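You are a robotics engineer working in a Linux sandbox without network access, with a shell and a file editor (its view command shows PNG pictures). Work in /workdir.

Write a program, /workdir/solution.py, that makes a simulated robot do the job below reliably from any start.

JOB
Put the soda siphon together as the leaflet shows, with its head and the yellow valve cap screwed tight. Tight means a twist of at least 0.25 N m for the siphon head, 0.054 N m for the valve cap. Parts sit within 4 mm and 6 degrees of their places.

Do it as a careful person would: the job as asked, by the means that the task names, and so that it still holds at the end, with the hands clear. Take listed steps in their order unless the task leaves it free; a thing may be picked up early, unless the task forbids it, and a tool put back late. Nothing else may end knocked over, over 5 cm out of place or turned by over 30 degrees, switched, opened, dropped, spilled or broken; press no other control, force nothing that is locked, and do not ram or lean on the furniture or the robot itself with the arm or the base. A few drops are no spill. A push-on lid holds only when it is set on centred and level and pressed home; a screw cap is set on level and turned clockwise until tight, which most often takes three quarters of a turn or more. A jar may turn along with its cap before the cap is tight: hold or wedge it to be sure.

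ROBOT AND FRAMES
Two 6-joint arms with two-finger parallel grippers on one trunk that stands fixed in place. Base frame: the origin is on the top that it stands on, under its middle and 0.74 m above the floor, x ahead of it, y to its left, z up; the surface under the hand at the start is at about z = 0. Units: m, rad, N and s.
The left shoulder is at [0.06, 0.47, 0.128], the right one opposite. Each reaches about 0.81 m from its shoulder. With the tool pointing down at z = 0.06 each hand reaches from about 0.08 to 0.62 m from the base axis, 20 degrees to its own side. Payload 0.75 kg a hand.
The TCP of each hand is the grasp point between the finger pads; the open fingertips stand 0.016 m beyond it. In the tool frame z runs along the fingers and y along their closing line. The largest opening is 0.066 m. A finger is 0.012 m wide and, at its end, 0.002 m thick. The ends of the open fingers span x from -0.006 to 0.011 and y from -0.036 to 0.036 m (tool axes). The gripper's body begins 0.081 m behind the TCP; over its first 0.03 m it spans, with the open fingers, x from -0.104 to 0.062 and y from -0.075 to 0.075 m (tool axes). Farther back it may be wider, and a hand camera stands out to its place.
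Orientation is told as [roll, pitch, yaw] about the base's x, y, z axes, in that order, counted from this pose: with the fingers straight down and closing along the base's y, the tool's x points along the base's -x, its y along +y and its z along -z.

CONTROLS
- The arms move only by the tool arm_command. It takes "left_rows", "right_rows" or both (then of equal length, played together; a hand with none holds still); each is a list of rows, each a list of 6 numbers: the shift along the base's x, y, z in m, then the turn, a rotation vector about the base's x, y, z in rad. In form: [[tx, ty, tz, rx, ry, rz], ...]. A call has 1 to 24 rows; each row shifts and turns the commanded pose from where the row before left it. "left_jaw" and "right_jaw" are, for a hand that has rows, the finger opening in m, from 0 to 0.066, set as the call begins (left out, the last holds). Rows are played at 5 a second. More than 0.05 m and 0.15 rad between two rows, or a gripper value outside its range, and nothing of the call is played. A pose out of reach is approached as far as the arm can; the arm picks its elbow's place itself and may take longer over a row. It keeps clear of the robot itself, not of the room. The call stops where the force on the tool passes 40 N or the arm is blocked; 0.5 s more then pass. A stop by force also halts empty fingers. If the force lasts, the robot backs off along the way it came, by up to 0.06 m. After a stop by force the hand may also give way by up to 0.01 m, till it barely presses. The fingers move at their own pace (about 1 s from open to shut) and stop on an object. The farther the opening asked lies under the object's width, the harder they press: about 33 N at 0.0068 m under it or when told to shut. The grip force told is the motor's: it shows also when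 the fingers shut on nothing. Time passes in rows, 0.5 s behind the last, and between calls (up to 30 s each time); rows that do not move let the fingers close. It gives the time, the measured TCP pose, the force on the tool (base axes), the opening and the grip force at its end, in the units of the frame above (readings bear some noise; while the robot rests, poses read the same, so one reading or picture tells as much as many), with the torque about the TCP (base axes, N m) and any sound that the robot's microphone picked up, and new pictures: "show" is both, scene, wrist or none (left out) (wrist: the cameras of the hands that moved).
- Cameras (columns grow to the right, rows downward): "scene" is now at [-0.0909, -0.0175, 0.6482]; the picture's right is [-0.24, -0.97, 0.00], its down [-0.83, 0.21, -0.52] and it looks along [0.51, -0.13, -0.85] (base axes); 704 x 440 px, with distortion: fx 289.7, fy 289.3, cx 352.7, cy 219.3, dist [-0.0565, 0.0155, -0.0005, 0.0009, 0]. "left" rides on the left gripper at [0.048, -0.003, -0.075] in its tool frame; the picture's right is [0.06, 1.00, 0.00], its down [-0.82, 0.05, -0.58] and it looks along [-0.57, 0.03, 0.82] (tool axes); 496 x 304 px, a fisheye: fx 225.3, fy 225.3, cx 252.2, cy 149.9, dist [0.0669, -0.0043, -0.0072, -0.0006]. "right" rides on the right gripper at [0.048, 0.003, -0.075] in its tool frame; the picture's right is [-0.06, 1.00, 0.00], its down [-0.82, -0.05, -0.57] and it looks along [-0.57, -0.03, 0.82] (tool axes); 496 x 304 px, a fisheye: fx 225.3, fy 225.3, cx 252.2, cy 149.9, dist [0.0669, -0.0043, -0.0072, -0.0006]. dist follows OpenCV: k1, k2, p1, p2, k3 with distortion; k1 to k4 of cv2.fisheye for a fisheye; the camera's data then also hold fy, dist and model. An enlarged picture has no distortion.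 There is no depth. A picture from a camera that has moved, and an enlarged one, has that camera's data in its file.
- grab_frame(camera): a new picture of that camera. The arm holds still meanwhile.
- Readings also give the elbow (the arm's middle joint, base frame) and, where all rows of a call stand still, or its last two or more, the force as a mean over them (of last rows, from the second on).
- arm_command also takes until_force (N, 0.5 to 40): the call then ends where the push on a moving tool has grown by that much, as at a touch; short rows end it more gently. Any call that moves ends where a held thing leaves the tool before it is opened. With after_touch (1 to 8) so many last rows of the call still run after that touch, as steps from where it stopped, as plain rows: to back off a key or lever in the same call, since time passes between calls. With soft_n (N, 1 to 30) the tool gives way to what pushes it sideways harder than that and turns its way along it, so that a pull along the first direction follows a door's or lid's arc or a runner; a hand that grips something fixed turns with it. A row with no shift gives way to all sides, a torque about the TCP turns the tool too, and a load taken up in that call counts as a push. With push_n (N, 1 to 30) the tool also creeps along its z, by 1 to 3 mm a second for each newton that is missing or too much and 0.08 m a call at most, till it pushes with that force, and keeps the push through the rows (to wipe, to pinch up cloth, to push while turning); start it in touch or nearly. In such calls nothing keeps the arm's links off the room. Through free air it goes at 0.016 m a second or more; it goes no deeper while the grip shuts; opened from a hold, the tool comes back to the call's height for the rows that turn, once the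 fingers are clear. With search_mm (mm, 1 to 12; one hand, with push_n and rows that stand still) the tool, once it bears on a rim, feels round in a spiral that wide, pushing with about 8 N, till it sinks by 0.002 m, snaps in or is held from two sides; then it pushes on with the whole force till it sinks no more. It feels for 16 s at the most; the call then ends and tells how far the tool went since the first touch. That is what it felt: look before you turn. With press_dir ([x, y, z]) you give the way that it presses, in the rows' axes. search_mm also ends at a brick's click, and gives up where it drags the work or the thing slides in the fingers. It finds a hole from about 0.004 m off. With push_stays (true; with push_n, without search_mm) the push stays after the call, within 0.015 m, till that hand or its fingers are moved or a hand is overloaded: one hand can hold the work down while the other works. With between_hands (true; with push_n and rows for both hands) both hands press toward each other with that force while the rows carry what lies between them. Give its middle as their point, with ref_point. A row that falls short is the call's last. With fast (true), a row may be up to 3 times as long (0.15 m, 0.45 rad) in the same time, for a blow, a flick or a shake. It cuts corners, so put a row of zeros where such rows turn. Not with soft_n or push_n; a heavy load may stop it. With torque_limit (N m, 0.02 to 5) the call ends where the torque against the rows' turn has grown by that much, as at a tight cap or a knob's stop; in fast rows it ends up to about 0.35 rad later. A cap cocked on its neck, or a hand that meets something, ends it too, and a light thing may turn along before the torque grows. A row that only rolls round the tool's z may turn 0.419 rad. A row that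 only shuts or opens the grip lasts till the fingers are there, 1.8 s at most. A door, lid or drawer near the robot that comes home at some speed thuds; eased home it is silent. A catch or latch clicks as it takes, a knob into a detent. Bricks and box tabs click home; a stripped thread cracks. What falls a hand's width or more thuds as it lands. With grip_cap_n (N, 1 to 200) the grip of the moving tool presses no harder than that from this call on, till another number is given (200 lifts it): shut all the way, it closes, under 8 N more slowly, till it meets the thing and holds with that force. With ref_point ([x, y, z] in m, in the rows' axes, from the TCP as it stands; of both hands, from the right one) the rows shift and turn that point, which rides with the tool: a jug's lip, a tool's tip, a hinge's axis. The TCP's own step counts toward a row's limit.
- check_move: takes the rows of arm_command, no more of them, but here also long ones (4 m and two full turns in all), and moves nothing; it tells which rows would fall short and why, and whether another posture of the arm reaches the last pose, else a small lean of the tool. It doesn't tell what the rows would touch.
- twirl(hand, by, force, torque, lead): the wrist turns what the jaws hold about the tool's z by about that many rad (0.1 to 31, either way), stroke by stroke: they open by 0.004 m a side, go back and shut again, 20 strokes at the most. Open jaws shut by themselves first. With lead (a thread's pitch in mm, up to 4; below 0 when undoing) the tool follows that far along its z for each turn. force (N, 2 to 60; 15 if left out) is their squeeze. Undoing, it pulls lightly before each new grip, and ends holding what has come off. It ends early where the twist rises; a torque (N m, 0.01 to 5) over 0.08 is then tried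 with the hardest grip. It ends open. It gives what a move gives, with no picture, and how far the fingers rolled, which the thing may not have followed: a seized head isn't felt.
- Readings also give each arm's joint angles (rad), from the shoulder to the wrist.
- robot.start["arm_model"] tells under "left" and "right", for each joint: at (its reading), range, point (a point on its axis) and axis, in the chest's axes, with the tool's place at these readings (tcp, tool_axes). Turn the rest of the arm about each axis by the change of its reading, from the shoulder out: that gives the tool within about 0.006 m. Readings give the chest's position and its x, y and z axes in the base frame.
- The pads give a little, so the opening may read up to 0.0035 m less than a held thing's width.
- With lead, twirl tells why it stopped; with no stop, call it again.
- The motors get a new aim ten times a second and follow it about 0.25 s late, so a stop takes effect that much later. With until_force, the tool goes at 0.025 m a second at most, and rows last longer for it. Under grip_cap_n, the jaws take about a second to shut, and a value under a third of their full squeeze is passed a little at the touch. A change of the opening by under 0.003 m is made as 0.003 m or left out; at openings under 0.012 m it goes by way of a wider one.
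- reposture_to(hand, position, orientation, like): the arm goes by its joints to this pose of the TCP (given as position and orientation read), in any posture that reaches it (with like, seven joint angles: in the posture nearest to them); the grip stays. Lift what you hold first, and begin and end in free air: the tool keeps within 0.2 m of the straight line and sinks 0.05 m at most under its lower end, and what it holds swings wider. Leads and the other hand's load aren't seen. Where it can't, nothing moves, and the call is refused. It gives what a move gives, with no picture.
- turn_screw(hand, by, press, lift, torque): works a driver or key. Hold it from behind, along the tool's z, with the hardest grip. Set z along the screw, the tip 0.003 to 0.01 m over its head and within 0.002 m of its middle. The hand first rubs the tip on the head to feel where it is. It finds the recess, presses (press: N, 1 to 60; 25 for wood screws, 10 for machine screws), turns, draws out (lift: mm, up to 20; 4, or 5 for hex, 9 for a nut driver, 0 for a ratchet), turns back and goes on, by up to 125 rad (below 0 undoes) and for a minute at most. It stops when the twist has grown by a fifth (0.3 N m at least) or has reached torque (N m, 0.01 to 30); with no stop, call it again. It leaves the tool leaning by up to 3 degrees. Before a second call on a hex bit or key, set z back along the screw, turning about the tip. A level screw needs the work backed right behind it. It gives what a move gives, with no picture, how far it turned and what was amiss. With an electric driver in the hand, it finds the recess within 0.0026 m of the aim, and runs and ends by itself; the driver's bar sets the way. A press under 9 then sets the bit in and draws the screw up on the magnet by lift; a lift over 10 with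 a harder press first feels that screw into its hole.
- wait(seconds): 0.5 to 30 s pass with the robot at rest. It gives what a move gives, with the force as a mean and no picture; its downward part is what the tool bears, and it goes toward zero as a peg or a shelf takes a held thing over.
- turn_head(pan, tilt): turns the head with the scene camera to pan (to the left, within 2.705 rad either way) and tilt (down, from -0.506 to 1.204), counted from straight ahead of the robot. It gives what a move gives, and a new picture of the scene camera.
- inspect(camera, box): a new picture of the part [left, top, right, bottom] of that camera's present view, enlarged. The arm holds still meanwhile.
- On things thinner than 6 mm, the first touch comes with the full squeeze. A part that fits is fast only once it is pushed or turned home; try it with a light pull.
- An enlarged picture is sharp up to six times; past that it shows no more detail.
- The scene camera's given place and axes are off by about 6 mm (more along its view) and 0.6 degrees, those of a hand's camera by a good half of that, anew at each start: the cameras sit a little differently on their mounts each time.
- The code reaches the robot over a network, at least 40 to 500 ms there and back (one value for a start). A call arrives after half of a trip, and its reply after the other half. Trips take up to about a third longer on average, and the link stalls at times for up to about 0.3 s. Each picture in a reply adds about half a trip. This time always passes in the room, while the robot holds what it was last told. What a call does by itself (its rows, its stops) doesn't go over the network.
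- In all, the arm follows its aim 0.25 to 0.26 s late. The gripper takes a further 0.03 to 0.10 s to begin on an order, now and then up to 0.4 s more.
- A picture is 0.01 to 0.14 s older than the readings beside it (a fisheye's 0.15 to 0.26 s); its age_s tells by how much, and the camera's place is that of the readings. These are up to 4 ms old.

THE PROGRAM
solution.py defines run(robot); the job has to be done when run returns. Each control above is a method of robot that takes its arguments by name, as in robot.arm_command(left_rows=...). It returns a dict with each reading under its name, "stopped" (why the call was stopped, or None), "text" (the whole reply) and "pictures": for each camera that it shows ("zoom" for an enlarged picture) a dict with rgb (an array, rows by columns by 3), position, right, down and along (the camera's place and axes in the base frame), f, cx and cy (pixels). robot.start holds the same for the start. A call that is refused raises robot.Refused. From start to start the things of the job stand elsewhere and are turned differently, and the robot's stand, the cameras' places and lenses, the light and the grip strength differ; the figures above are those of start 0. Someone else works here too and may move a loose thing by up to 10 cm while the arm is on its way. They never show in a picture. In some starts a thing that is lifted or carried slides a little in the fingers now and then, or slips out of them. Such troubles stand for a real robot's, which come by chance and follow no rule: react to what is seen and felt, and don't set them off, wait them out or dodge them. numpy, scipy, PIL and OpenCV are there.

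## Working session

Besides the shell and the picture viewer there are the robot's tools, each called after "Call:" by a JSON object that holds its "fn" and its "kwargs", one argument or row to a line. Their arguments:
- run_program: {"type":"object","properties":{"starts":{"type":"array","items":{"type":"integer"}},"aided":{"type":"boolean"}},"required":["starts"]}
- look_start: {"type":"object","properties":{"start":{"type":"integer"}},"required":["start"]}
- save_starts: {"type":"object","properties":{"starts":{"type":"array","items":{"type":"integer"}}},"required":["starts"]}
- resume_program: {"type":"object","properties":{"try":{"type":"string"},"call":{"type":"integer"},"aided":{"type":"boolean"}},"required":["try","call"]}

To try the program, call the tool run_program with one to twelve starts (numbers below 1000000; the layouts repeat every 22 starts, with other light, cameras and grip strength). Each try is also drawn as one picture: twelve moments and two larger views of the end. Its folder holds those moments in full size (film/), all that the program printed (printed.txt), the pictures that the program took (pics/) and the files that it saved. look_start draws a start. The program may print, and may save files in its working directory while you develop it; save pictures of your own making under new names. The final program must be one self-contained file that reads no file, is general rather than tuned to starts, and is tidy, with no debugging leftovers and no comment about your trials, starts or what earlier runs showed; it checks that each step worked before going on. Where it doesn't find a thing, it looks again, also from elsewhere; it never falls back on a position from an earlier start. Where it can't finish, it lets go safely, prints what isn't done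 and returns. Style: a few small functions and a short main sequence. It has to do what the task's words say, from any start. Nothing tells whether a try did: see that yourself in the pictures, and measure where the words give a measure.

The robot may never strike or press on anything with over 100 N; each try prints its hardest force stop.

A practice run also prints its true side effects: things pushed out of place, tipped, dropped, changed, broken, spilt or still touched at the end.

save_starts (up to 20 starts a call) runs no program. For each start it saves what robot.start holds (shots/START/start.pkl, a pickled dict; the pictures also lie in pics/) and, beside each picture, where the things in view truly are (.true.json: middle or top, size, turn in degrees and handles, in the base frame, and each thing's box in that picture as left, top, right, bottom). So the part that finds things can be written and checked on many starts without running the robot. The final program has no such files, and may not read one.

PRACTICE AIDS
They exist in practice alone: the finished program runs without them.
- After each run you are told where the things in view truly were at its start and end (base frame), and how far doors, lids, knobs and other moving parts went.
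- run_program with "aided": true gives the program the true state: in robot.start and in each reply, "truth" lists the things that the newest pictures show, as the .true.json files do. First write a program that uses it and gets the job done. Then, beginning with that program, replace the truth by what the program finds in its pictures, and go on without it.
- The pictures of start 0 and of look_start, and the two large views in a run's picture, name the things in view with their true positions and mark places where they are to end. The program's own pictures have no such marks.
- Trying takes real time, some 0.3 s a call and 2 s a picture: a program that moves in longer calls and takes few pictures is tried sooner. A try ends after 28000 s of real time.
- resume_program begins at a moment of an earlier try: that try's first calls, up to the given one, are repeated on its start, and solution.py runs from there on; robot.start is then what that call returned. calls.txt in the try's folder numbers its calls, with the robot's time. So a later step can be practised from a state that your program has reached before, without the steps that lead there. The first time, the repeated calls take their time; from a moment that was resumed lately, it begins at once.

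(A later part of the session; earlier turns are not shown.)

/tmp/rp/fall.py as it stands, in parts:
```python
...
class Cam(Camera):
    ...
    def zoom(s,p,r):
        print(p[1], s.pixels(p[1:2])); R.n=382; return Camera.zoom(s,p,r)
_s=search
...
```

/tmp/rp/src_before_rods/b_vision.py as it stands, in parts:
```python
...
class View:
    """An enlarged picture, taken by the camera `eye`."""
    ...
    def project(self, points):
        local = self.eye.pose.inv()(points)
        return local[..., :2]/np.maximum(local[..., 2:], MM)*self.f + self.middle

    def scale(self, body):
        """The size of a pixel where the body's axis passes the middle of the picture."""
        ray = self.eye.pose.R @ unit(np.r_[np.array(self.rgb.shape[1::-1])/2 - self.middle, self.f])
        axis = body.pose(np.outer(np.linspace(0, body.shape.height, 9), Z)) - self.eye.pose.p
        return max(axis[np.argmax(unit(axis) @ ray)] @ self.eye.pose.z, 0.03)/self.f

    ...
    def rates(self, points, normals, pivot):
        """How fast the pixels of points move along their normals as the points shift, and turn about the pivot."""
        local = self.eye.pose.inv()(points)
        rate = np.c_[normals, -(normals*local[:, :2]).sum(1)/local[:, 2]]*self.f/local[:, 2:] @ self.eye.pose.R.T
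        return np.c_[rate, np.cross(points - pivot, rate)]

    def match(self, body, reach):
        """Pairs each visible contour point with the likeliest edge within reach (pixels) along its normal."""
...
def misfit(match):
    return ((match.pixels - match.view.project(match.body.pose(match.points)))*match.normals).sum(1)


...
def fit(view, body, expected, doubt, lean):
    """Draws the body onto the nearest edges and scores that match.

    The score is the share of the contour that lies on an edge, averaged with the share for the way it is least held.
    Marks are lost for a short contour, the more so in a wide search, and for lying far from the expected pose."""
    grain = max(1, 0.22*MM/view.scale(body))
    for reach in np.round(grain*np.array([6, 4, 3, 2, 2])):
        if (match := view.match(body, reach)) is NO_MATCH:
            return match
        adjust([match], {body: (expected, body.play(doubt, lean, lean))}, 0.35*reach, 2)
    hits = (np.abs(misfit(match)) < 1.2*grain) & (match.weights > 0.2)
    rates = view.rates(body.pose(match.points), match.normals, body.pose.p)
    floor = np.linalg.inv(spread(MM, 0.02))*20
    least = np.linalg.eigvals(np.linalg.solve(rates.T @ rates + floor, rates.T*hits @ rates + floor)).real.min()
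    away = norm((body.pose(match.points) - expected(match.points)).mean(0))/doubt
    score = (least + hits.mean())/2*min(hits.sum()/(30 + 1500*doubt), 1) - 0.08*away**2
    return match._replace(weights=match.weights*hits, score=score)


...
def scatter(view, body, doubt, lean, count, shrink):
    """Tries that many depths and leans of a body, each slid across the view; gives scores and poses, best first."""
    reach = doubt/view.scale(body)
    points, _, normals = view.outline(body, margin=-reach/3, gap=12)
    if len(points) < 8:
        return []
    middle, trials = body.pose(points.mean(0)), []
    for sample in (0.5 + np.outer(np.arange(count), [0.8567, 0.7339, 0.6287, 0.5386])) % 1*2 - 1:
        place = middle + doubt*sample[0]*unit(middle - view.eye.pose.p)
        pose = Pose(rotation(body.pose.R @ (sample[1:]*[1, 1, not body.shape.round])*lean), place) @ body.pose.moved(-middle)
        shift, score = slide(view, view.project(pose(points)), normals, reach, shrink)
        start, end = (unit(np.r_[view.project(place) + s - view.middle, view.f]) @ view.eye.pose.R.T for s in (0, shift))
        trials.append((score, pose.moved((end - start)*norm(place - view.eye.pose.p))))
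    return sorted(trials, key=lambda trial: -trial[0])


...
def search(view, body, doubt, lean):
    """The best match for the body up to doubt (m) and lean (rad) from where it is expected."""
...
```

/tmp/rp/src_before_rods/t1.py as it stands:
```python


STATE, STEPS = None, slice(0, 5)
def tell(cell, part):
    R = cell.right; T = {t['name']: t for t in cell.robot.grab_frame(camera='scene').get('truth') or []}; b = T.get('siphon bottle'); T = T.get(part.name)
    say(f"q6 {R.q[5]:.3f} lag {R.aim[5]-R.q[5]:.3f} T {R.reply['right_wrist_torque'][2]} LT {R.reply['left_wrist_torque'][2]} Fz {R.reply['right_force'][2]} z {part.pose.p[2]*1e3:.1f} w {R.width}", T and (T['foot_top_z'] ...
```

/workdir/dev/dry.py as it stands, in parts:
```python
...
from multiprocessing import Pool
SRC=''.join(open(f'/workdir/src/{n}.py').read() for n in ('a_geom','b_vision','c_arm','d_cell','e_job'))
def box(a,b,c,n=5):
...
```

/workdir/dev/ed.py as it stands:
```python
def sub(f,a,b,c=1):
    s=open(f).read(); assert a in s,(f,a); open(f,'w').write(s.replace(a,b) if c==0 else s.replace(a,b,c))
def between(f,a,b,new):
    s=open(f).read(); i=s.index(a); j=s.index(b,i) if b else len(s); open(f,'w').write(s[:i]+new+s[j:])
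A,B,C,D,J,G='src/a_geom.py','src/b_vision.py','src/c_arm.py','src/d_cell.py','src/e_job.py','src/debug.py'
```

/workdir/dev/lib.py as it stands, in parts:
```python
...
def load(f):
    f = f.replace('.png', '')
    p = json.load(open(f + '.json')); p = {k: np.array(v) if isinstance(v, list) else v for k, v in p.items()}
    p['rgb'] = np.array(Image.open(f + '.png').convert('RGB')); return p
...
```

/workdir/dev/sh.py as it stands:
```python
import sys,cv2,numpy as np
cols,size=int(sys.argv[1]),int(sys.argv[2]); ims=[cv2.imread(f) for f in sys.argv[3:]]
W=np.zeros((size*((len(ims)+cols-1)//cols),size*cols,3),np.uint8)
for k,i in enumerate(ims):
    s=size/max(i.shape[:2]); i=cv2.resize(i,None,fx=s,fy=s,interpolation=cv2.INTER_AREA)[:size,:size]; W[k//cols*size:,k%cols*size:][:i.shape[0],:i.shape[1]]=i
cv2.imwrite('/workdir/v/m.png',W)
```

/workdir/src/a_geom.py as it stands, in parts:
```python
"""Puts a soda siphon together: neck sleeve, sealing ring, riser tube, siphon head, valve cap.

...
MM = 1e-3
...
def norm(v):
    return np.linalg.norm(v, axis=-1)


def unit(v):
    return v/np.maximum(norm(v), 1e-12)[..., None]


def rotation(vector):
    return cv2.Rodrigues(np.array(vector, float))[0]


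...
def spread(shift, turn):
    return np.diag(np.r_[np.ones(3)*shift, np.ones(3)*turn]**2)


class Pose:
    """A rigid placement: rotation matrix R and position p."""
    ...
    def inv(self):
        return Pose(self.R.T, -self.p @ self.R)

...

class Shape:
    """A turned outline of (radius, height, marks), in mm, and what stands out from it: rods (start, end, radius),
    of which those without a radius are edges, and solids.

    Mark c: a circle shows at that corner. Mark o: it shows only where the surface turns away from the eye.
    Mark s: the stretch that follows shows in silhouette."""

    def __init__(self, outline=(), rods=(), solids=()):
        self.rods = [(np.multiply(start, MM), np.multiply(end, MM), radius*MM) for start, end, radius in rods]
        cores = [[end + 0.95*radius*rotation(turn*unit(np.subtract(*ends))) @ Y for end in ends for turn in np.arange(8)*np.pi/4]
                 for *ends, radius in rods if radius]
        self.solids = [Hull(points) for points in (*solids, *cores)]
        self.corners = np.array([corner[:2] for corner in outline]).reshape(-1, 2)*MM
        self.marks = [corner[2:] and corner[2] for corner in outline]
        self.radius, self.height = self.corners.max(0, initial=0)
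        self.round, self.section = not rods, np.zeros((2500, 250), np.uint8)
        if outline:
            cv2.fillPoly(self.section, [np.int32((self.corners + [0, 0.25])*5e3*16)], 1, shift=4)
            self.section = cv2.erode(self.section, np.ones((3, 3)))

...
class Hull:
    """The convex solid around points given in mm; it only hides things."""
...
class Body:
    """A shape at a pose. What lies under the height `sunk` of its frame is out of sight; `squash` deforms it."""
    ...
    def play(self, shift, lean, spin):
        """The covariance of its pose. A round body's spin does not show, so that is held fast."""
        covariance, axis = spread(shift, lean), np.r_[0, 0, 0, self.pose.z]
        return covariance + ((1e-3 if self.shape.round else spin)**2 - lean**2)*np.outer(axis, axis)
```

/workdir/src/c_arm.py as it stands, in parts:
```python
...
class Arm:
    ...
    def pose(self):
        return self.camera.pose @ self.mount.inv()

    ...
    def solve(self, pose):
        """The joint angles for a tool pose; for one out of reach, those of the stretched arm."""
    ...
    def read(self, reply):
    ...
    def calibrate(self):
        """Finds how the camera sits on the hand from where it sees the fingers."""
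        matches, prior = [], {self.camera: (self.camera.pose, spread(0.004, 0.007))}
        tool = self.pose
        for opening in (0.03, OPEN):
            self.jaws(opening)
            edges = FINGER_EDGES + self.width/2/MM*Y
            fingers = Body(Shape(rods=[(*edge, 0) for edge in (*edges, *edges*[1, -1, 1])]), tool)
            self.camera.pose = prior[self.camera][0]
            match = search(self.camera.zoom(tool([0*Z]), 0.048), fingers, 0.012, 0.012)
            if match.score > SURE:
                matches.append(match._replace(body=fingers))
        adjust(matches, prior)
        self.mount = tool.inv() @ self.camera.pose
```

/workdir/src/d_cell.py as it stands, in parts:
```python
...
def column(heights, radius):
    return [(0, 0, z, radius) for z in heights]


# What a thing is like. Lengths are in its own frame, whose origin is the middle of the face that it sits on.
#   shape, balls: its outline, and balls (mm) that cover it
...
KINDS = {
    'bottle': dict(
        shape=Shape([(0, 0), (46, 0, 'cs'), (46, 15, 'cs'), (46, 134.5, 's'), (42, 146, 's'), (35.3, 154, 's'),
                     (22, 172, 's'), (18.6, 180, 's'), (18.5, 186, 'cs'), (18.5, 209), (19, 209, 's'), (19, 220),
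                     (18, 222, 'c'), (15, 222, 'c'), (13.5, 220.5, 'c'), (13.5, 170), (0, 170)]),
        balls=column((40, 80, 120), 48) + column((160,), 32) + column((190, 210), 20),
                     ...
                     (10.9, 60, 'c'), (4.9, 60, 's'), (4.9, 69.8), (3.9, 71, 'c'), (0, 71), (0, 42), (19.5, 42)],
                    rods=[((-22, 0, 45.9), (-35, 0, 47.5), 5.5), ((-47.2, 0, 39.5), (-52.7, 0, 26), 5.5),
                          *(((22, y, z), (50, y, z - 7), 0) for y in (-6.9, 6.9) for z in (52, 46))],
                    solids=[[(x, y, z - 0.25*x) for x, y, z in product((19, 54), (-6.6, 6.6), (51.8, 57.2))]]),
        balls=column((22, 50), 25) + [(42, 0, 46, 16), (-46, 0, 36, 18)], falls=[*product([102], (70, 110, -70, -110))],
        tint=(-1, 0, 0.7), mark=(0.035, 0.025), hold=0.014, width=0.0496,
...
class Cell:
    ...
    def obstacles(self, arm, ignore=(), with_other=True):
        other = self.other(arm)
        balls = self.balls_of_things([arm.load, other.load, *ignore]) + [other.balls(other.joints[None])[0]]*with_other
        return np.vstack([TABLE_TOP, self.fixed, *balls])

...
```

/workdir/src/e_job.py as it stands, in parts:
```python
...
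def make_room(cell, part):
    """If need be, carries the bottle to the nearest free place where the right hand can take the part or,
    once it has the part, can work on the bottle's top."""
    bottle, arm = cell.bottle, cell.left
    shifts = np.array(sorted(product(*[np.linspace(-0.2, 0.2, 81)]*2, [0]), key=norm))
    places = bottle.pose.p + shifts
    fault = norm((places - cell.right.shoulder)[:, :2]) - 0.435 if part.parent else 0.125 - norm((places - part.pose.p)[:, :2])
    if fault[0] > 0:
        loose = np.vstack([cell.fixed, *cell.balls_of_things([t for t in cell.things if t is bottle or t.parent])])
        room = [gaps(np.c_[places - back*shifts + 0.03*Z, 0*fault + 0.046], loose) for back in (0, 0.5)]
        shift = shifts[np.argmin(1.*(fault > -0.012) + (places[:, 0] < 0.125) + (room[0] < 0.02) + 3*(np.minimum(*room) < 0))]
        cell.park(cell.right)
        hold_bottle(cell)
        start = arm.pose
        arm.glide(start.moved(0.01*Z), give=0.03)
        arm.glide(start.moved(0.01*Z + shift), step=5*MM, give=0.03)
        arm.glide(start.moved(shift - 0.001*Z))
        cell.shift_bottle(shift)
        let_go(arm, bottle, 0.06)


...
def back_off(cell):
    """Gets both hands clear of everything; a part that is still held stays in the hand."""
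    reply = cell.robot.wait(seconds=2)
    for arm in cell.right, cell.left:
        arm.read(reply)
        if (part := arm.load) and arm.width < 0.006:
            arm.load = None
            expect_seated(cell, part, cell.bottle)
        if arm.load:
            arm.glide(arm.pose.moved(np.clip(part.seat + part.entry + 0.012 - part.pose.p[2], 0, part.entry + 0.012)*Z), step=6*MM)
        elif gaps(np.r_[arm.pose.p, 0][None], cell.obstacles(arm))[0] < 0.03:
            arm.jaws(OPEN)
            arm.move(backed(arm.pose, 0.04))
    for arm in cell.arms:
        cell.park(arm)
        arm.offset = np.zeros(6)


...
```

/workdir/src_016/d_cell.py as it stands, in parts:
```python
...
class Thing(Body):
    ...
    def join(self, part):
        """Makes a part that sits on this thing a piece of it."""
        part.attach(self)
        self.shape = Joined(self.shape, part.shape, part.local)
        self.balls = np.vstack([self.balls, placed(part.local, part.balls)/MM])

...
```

View /workdir/v/m.png

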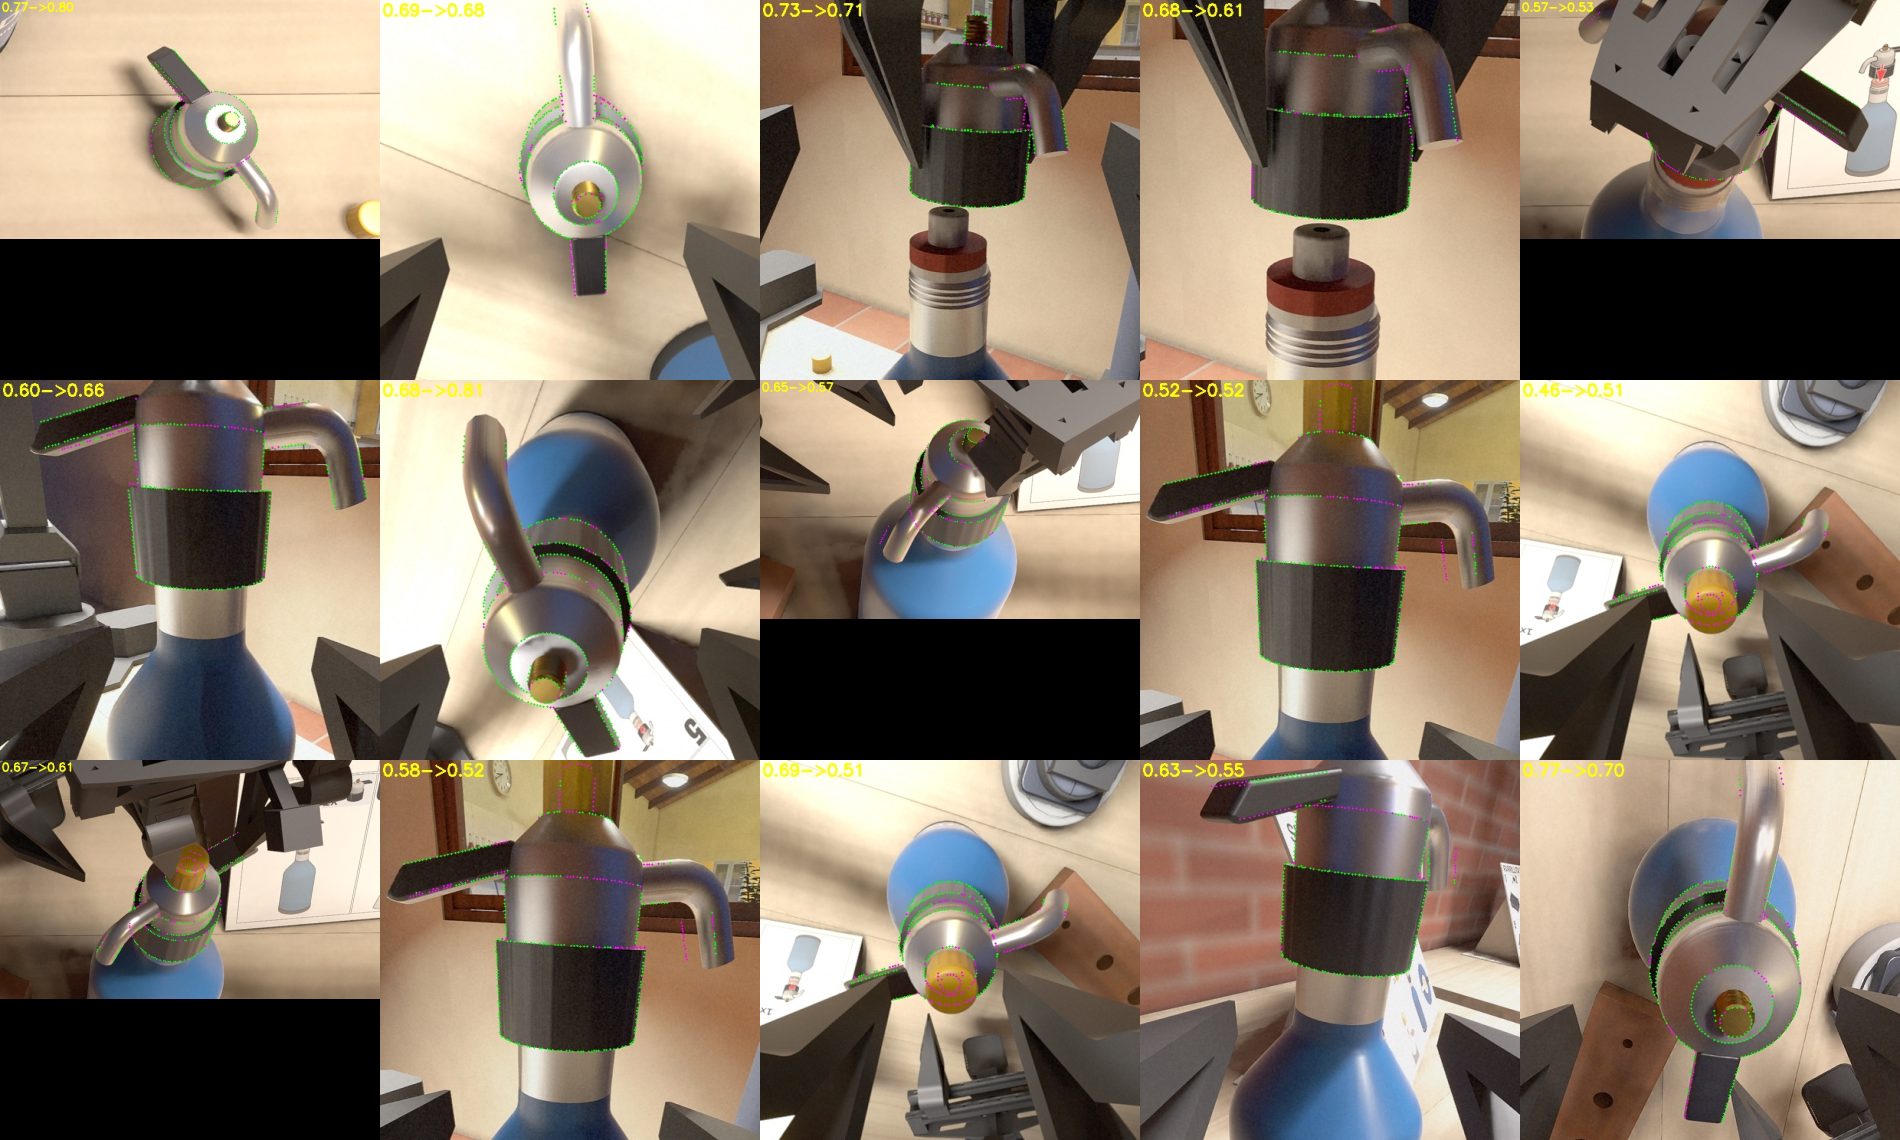

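```bash
cd /workdir; export OMP_NUM_THREADS=1; python3 - <<'E'
exec(open('dev/ed.py').read())
between(A,'class Shape:','        self.corners = np.array','''class Shape:
    """A turned outline of (radius, height, marks), in mm, and the bars that stand out from it. A bar is the solid
    around some rods (start, end, radius); a rod without a radius is a mere edge.

    Mark c: a circle shows at that corner. Mark o: it shows only where the surface turns away from the eye.
    Mark s: the stretch that follows shows in silhouette."""

    def __init__(self, outline=(), bars=()):
        self.rods = [(np.multiply(start, MM), np.multiply(end, MM), radius*MM) for bar in bars for start, end, radius in bar]
        self.solids = [Hull([end + (radius - 0.15)*rotation(turn*unit(np.subtract(*ends))) @ Y for *ends, radius in bar
                             for end in ends for turn in np.arange(8)*np.pi/4]) for bar in bars if bar[0][2]]
''')
sub(A,"not rods, np.zeros","not bars, np.zeros")
sub(C,"Shape(rods=[(*edge, 0) for edge in (*edges, *edges*[1, -1, 1])])","Shape(bars=[[(*edge, 0)] for edge in (*edges, *edges*[1, -1, 1])])")
between(D,"                    rods=[((-22","        balls=column((22, 50)","""                    bars=[*([(start, end, 5.4)] for start, end in zip(SPOUT, SPOUT[1:])),
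                          [((21, y, z), (51, y, z - 8), 1.2) for y in (-5.8, 5.8) for z in (47.5, 51.8)]]),
""")
sub(D,"# What a thing is like.","SPOUT = (-21, 0, 46.3), (-36, 0, 48.2), (-43, 0, 46), (-48, 0, 40.3), (-53.9, 0, 26)\n\n# What a thing is like.")
sub(B,"[1, 1, not body.shape.round]","[1, 1, 0 if body.shape.round else 2]")
sub(B,"body.play(doubt, lean, lean)","body.play(doubt, lean, 2*lean)")
E
cat > /tmp/rp/fithead.py <<'E'
import pickle, numpy as np, cv2, sys
exec(''.join(open(f'/workdir/src/{n}.py').read() for n in ('a_geom','b_vision','c_arm','d_cell')))
np.set_printoptions(precision=2,suppress=True,linewidth=200)
H=pickle.load(open('/tmp/rp/heads30.pkl','rb'))+pickle.load(open('/tmp/rp/heads23.pkl','rb'))
H=[h for i,h in enumerate(H) if i%2==0 and h['n']<700 or h['n'] in (576,580)]
S0=KINDS['siphon head']['shape']; OUT=[(*(c/MM),m) if m else tuple(c/MM) for c,m in zip(S0.corners,S0.marks)]
def shape(p):
    sp=[(-21,0,p[0]),(-36,0,p[1]),(-43,0,p[2]),(p[3],0,40.3),(p[4],0,26)]; r,w,t0,t1,b0,b1=p[5:]
    return Shape(OUT,bars=[*([(a,b,r)] for a,b in zip(sp,sp[1:])),[((21,y,a),(51,y,b),1.2) for y in (-w,w) for a,b in ((t0,t1),(b0,b1))]])
class Eye: pass
V=[]
for h in H:
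    e=Eye(); e.pose=Pose(*h['eye']); b=Body(S0,Pose(*h['pose'])); bs=[]
    for f,P in h['hulls']: hu=Hull.__new__(Hull); hu.faces=f; bs.append(Body(hu,Pose(*P)))
    b.bystanders=bs; V.append((View(h['pic'],e),b))
p=np.array([46.3,48.2,46,-48,-53.9,5.4,5.8,51.8,43.8,47.5,39.5])
def rodpts(S,eye):
    return np.array([[a,b]+s*r*unit(np.cross(b-a,eye-a)) for a,b,r in S.rods for s in (1,-1)])
for it in range(4):
    S=shape(p); SS=[shape(p+.05*d) for d in np.eye(len(p))]; J=[];E=[]; sc=[]
    for v,b in V:
        b.shape=S
        if it in (0,3): m=search(v,b,.012,.12); b.pose=m.body.pose
        else: m=fit(v,b,b.pose,.004,.1)
        sc.append(m.score)
        m=v.match(b,np.round(max(3,(1.2 if it<1 else .8)*MM/v.scale(b)))); eye=b.pose.inv()(v.eye.pose.p)
        e=misfit(m); R=v.rates(b.pose(m.points),m.normals,b.pose.p); L=R[:,:3]@b.pose.R; D=np.zeros((len(e),len(p)))
        Ls=rodpts(S,eye); dL=np.array([(rodpts(s,eye)-Ls)/.05 for s in SS])
        for i,q in enumerate(m.points):
            d=Ls[:,1]-Ls[:,0]; s=((q-Ls[:,0])*d).sum(1)/norm(d)**2; dist=norm(q-Ls[:,0]-s[:,None]*d); k=dist.argmin()
            if dist[k]<1e-6: D[i]=(dL[:,k,0]*(1-s[k])+dL[:,k,1]*s[k])@L[i]
        w=np.sqrt(m.weights/(1+(e/(3 if it<1 else 1.5))**2)); A=R*w[:,None]; Pj=np.eye(len(A))-A@np.linalg.solve(A.T@A+np.linalg.inv(spread(.01,.1)),A.T)
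        J.append(Pj@(D*w[:,None])); E.append(Pj@(e*w))
    J,E=np.vstack(J),np.concatenate(E); p=p+1.5*np.linalg.solve(J.T@J+np.eye(len(p)),J.T@E); print(p, np.mean(sc).round(3), np.mean([h['score'] for h in H]).round(3))
print(np.sort(sc)[:10], np.sort([h['score'] for h in H])[:10])
ims=[]
for (v,b),h,s in sorted(zip(V,H,sc),key=lambda t:t[2])[:15]:
        m=fit(v,b,b.pose,.004,.1); im=(255*(v.rgb/255.)**.7).astype(np.uint8)[...,::-1].copy()
        for q,w in zip(v.project(b.pose(m.points)),m.weights): cv2.circle(im,tuple(int(x) for x in q),1,(0,255,0) if w>0 else (255,0,255),-1)
        cv2.putText(im,f"{h['score']:.2f}->{s:.2f}",(3,20),0,.7,(0,255,255),2); cv2.imwrite(f'/tmp/rp/h{len(ims):02d}.jpg',im); ims.append(0)
E
rm -f /tmp/rp/h??.jpg; time python3 /tmp/rp/fithead.py; python3 dev/sh.py 5 380 /tmp/rp/h??.jpg; tail -n +22 /tmp/rp/dry_all.txt | grep -v "cap r" | cut -c1-200
```

```text
[ 46.5   48.7   46.56 -48.06 -53.9    5.38   5.74  51.56  44.    47.43  38.86] 0.678 0.674
[ 46.77  48.81  46.88 -48.14 -54.01   5.4    5.74  51.63  43.91  47.55  38.61] 0.684 0.674
[ 46.82  48.84  46.95 -48.16 -54.03   5.41   5.73  51.65  43.94  47.5   38.61] 0.684 0.674
[ 46.82  48.84  46.97 -48.18 -54.05   5.41   5.72  51.66  43.98  47.49  38.55] 0.696 0.674
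[0.53 0.54 0.56 0.57 0.57 0.58 0.58 0.58 0.61 0.61] [0.43 0.49 0.52 0.53 0.53 0.53 0.55 0.56 0.57 0.57]
9: t387 cpu 79 route 56 bottle moved [0. 0.] []
      cap l travel<park<back_off head 4
10: t386 cpu 79 route 55 bottle moved [-0.  0.] []
11: t380 cpu 80 route 57 bottle moved [-0.  0.] []
12: t381 cpu 80 route 57 bottle moved [-0. -0.] []
13: t431 cpu 86 route 62 bottle moved [-40. -60.] []
      head l make_room<screw bottle -11
      head l make_room<screw sleeve 4
      head l make_room<screw ring 8
14: t375 cpu 79 route 56 bottle moved [0. 0.] []
      head r grasp<fetch<screw bottle 4
      head r jaws<clamp<clamp bottle 4
      head r fetch<screw bottle 4
      head r travel<set_on<screw bottle 5
15: t381 cpu 81 route 58 bottle moved [0. 0.] []
real	2m57.853s
user	1m50.635s
sys	0m5.124s
```

View /workdir/v/m.png

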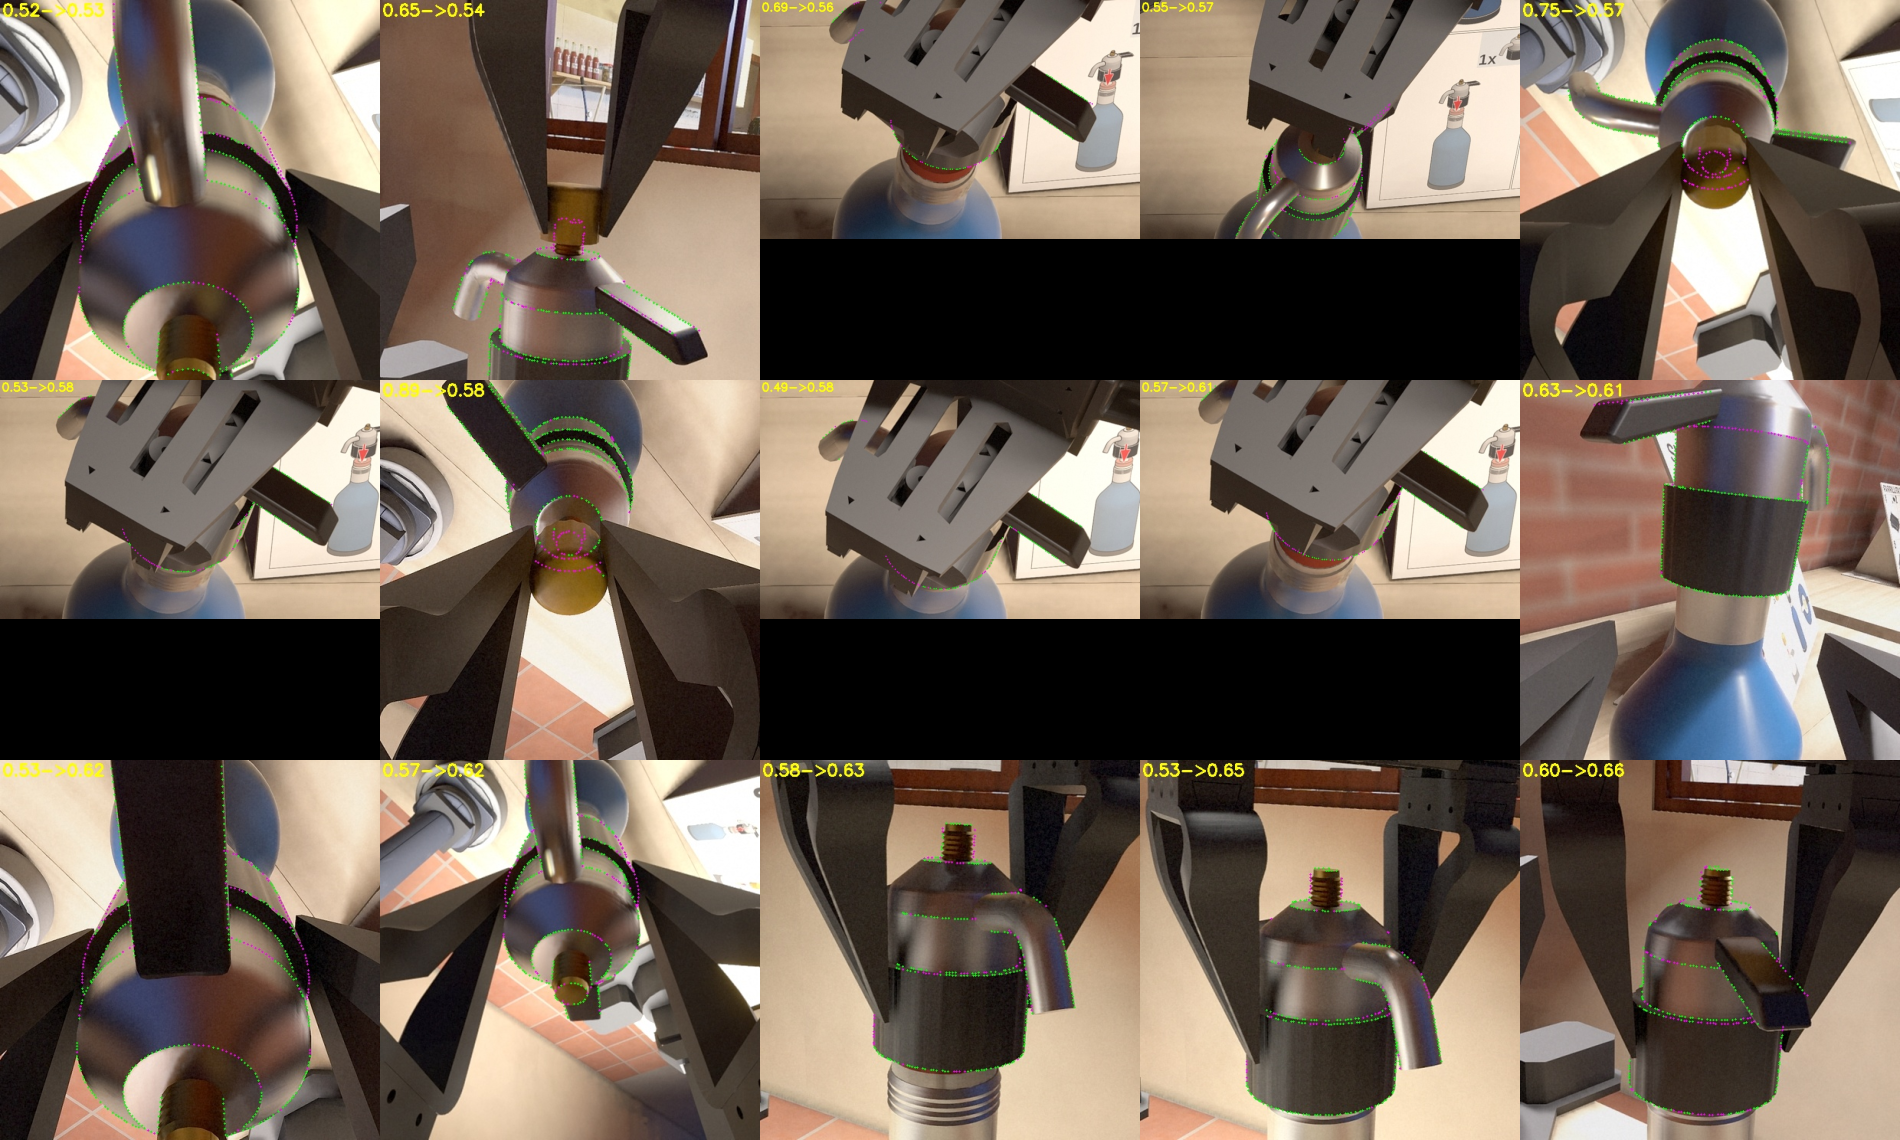

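```bash
cd /workdir; export OMP_NUM_THREADS=1; python3 - <<'E'
exec(open('dev/ed.py').read())
sub(D,"SPOUT = (-21, 0, 46.3), (-36, 0, 48.2), (-43, 0, 46), (-48, 0, 40.3), (-53.9, 0, 26)","SPOUT = (-21, 0, 46.8), (-36, 0, 48.8), (-43, 0, 47), (-48.2, 0, 40.3), (-54, 0, 26)")
sub(D,"[((21, y, z), (51, y, z - 8), 1.2) for y in (-5.8, 5.8) for z in (47.5, 51.8)]]","[((21, y, z), (51, y, z2), 1.2) for y in (-5.7, 5.7) for z, z2 in ((47.5, 38.6), (51.7, 44))]]")
sub(D,"(70, 110, -70, -110)","(78, 94, 110, -78, -94, -110)")
sub(J,"cell.obstacles(arm))[0] < 0.03:","cell.obstacles(arm))[0] < 0.012:")
E
cd /tmp/rp; rm -f f?.jpg; sed -i 's/R.n=382; return/R.n=382; return/' fall.py; python3 fall.py; tail -n +32 /tmp/rp/dry_all.txt | grep -v "cap r" | cut -c1-200
```

```text
['grab_frame', 'inspect', 'inspect', 'inspect', 'inspect', 'inspect', 'inspect', 'inspect', 'inspect', 'inspect', 'inspect', 'arm_command']
[0.331 0.021 0.023] [[342.95137862 160.44226826]]
[ 0.07 -0.98 -0.21] 0.67 279 (array([0.328, 0.023, 0.026]), array([ 0.35, -0.91, -0.21]))
[ 0.33 -0.92 -0.21] 0.67 283 (array([0.328, 0.023, 0.026]), array([ 0.35, -0.91, -0.21]))
[-0.2   0.96 -0.21] 0.4 282 (array([0.33 , 0.023, 0.023]), array([-0.26,  0.94, -0.2 ]))
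[ 0.33  0.92 -0.21] 0.37 312 (array([0.331, 0.023, 0.022]), array([ 0.27,  0.94, -0.21]))
[ 0.07  0.98 -0.21] 0.42 308 (array([0.329, 0.023, 0.026]), array([ 0.14,  0.97, -0.21]))
[-0.2  -0.96 -0.21] 0.4 315 (array([0.329, 0.023, 0.026]), array([ 0.03, -0.98, -0.21]))
0.6712186625314701 13.06785798072815
      head l make_room<screw bottle -11
      head l make_room<screw sleeve 4
      head l make_room<screw ring 8
14: t375 cpu 79 route 56 bottle moved [0. 0.] []
      head r grasp<fetch<screw bottle 4
      head r jaws<clamp<clamp bottle 4
      head r fetch<screw bottle 4
      head r travel<set_on<screw bottle 5
15: t381 cpu 81 route 58 bottle moved [0. 0.] []
```

```bash
cd /workdir; python3 - <<'E'
exec(open('dev/ed.py').read())
sub(J,"else 0.125 - norm((places - part.pose.p)","else 0.133 - norm((places - part.pose.p)")
E
sleep 240; tail -n +40 /tmp/rp/dry_all.txt | grep -v "cap r" | cut -c1-200; pgrep -f dry.py | wc -l
```

```text
      head r fetch<screw bottle 4
      head r travel<set_on<screw bottle 5
15: t381 cpu 81 route 58 bottle moved [0. 0.] []
16: t385 cpu 82 route 59 bottle moved [0. 0.] []
17: t376 cpu 81 route 60 bottle moved [ 0. -0.] []
18: t387 cpu 80 route 59 bottle moved [0. 0.] []
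19: t391 cpu 83 route 61 bottle moved [-0. -0.] []
20: t395 cpu 82 route 60 bottle moved [0. 0.] []
21: t407 cpu 88 route 66 bottle moved [ -5. -55.] []
0
```

```bash
cd /workdir; ./build.sh src/e_job.py src/t1.py src/debug.py; cp -r src src_022
```

```text
1391 solution.py
```

Call:
{"fn": "run_program", "kwargs": {
  "starts": [24,26,30,35],
  "aided": true
}}

```text
start 24: the program ran to its end; ended at 1173 s after 756 calls; force stops 0; side effects: none; picture: runs/022_start24/film.png
truly, at the start (base frame, m): siphon bottle middle [0.155, -0.049, 0.111], turned -59.0 degrees; neck sleeve middle [0.254, 0.256, 0.034], turned -123.0 degrees; sealing ring middle [0.216, 0.197, 0.035], turned -123.0 degrees; riser tube middle [0.178, 0.138, 0.108], turned -123.0 degrees; siphon head middle [0.152, -0.272, 0.036], turned -101.0 degrees; valve cap middle [0.121, -0.339, 0.009], turned -64.0 degrees; leaflet middle [0.404, -0.397, 0.133], turned -111.0 degrees; drying block middle [0.216, 0.197, 0.017], turned -123.0 degrees
truly, at the end (base frame, m): siphon bottle middle [0.155, -0.049, 0.111], turned -63.0 degrees; neck sleeve middle [0.155, -0.049, 0.2], turned -133.0 degrees; sealing ring middle [0.154, -0.049, 0.228], turned -44.0 degrees; riser tube middle [0.154, -0.049, 0.147], turned -136.0 degrees; siphon head middle [0.156, -0.047, 0.241], turned 166.0 degrees; valve cap middle [0.155, -0.049, 0.275], turned -14.0 degrees; leaflet middle [0.404, -0.397, 0.133], turned -111.0 degrees; drying block middle [0.217, 0.197, 0.017], turned -123.0 degrees
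Setback: the valve cap is not where it was seen.

start 26: the program ran to its end; ended at 1176 s after 789 calls; force stops 0; side effects: none; picture: runs/022_start26/film.png
truly, at the start (base frame, m): siphon bottle middle [0.141, -0.037, 0.111], turned -110.0 degrees; neck sleeve middle [0.162, 0.261, 0.034], turned -73.0 degrees; sealing ring middle [0.182, 0.194, 0.035], turned -73.0 degrees; riser tube middle [0.203, 0.127, 0.108], turned -73.0 degrees; siphon head middle [0.123, -0.144, 0.036], turned -84.0 degrees; valve cap middle [0.017, -0.304, 0.009], turned -53.0 degrees; drying block middle [0.182, 0.194, 0.017], turned -73.0 degrees; leaflet middle [0.414, -0.347, 0.133], turned -71.0 degrees
truly, at the end (base frame, m): siphon bottle middle [0.15, -0.002, 0.111], turned -110.0 degrees; neck sleeve middle [0.15, -0.002, 0.2], turned -95.0 degrees; sealing ring middle [0.15, -0.002, 0.228], turned -114.0 degrees; riser tube middle [0.15, -0.002, 0.147], turned -74.0 degrees; siphon head middle [0.072, -0.321, 0.022], turned -137.0 degrees; valve cap middle [0.021, -0.358, 0.009], turned -36.0 degrees; leaflet middle [0.414, -0.347, 0.133], turned -71.0 degrees; drying block middle [0.182, 0.195, 0.017], turned -73.0 degrees
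Setback: the right arm was stopped (stopped in row 20 (right hand): the held thing left the tool; the commanded pose is now the measured one).
Setback: the siphon head is not where it was seen.
Setback: the right arm was stopped (stopped in row 10 (right hand): the held thing left the tool; the commanded pose is now the measured one).
Setback: the siphon head is not where it was seen.
Setback: the hand does not get to the siphon head.
Setback: the hand does not get to the siphon head.
Setback: the hand does not get to the siphon head.
Setback: the hand does not get to the siphon head.
Setback: the hand does not get to the siphon head.
Setback: the hand does not get to the siphon head.
Not fitted: siphon head, valve cap

start 30: the program ran to its end; ended at 1255 s after 772 calls; force stops 0; side effects: none; picture: runs/022_start30/film.png
truly, at the start (base frame, m): siphon bottle middle [0.122, -0.07, 0.111], turned -63.0 degrees; neck sleeve middle [0.183, 0.194, 0.034], turned -113.0 degrees; sealing ring middle [0.156, 0.13, 0.035], turned -113.0 degrees; riser tube middle [0.128, 0.066, 0.108], turned -113.0 degrees; siphon head middle [0.031, -0.217, 0.036], turned -61.0 degrees; valve cap middle [-0.013, -0.309, 0.009], turned -82.0 degrees; leaflet middle [0.322, -0.354, 0.133], turned -85.0 degrees
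truly, at the end (base frame, m): siphon bottle middle [0.123, -0.067, 0.111], turned -75.0 degrees; neck sleeve middle [0.123, -0.067, 0.199], turned -134.0 degrees; sealing ring middle [0.123, -0.067, 0.228], turned -135.0 degrees; riser tube middle [0.122, -0.067, 0.147], turned -43.0 degrees; siphon head middle [0.123, -0.068, 0.241], turned 29.0 degrees; valve cap middle [0.123, -0.067, 0.275], turned -92.0 degrees; leaflet middle [0.322, -0.354, 0.133], turned -85.0 degrees; drying block middle [0.155, 0.131, 0.017], turned -114.0 degrees
Setback: the neck sleeve is not seen in its place.

start 35: the program ran to its end; ended at 667 s after 371 calls; force stops 0; side effects: none; picture: runs/022_start35/film.png
truly, at the start (base frame, m): siphon bottle middle [0.204, -0.001, 0.111], turned -122.0 degrees; neck sleeve middle [0.159, 0.25, 0.034], turned -127.0 degrees; sealing ring middle [0.116, 0.195, 0.035], turned -127.0 degrees; riser tube middle [0.074, 0.139, 0.108], turned -127.0 degrees; siphon head middle [0.185, -0.209, 0.036], turned -50.0 degrees; valve cap middle [0.119, -0.331, 0.009], turned -61.0 degrees; leaflet middle [0.394, -0.349, 0.133], turned -80.0 degrees; drying block middle [0.116, 0.195, 0.017], turned -127.0 degrees
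truly, at the end (base frame, m): siphon bottle middle [0.201, -0.003, 0.111], turned -118.0 degrees; neck sleeve middle [0.074, 0.056, 0.015], turned -64.0 degrees; sealing ring middle [0.113, 0.186, 0.035], turned -128.0 degrees; riser tube middle [0.07, 0.13, 0.108], turned -128.0 degrees; siphon head middle [0.185, -0.209, 0.036], turned -50.0 degrees; valve cap middle [0.119, -0.331, 0.009], turned -61.0 degrees; leaflet middle [0.394, -0.349, 0.133], turned -80.0 degrees; drying block middle [0.113, 0.186, 0.017], turned -128.0 degrees
Setback: the left arm was stopped (stopped in row 21 (left hand): the held thing left the tool; the commanded pose is now the measured one).
Setback: the neck sleeve is not where it was seen.
Setback: the hand does not get to the neck sleeve.
Setback: the hand does not get to the neck sleeve.
Setback: the hand does not get to the neck sleeve.
Setback: the hand does not get to the neck sleeve.
Setback: the hand does not get to the neck sleeve.
Setback: the hand does not get to the neck sleeve.
Setback: the hand does not get to the neck sleeve.
Not fitted: neck sleeve, sealing ring, riser tube, siphon head, valve cap
```

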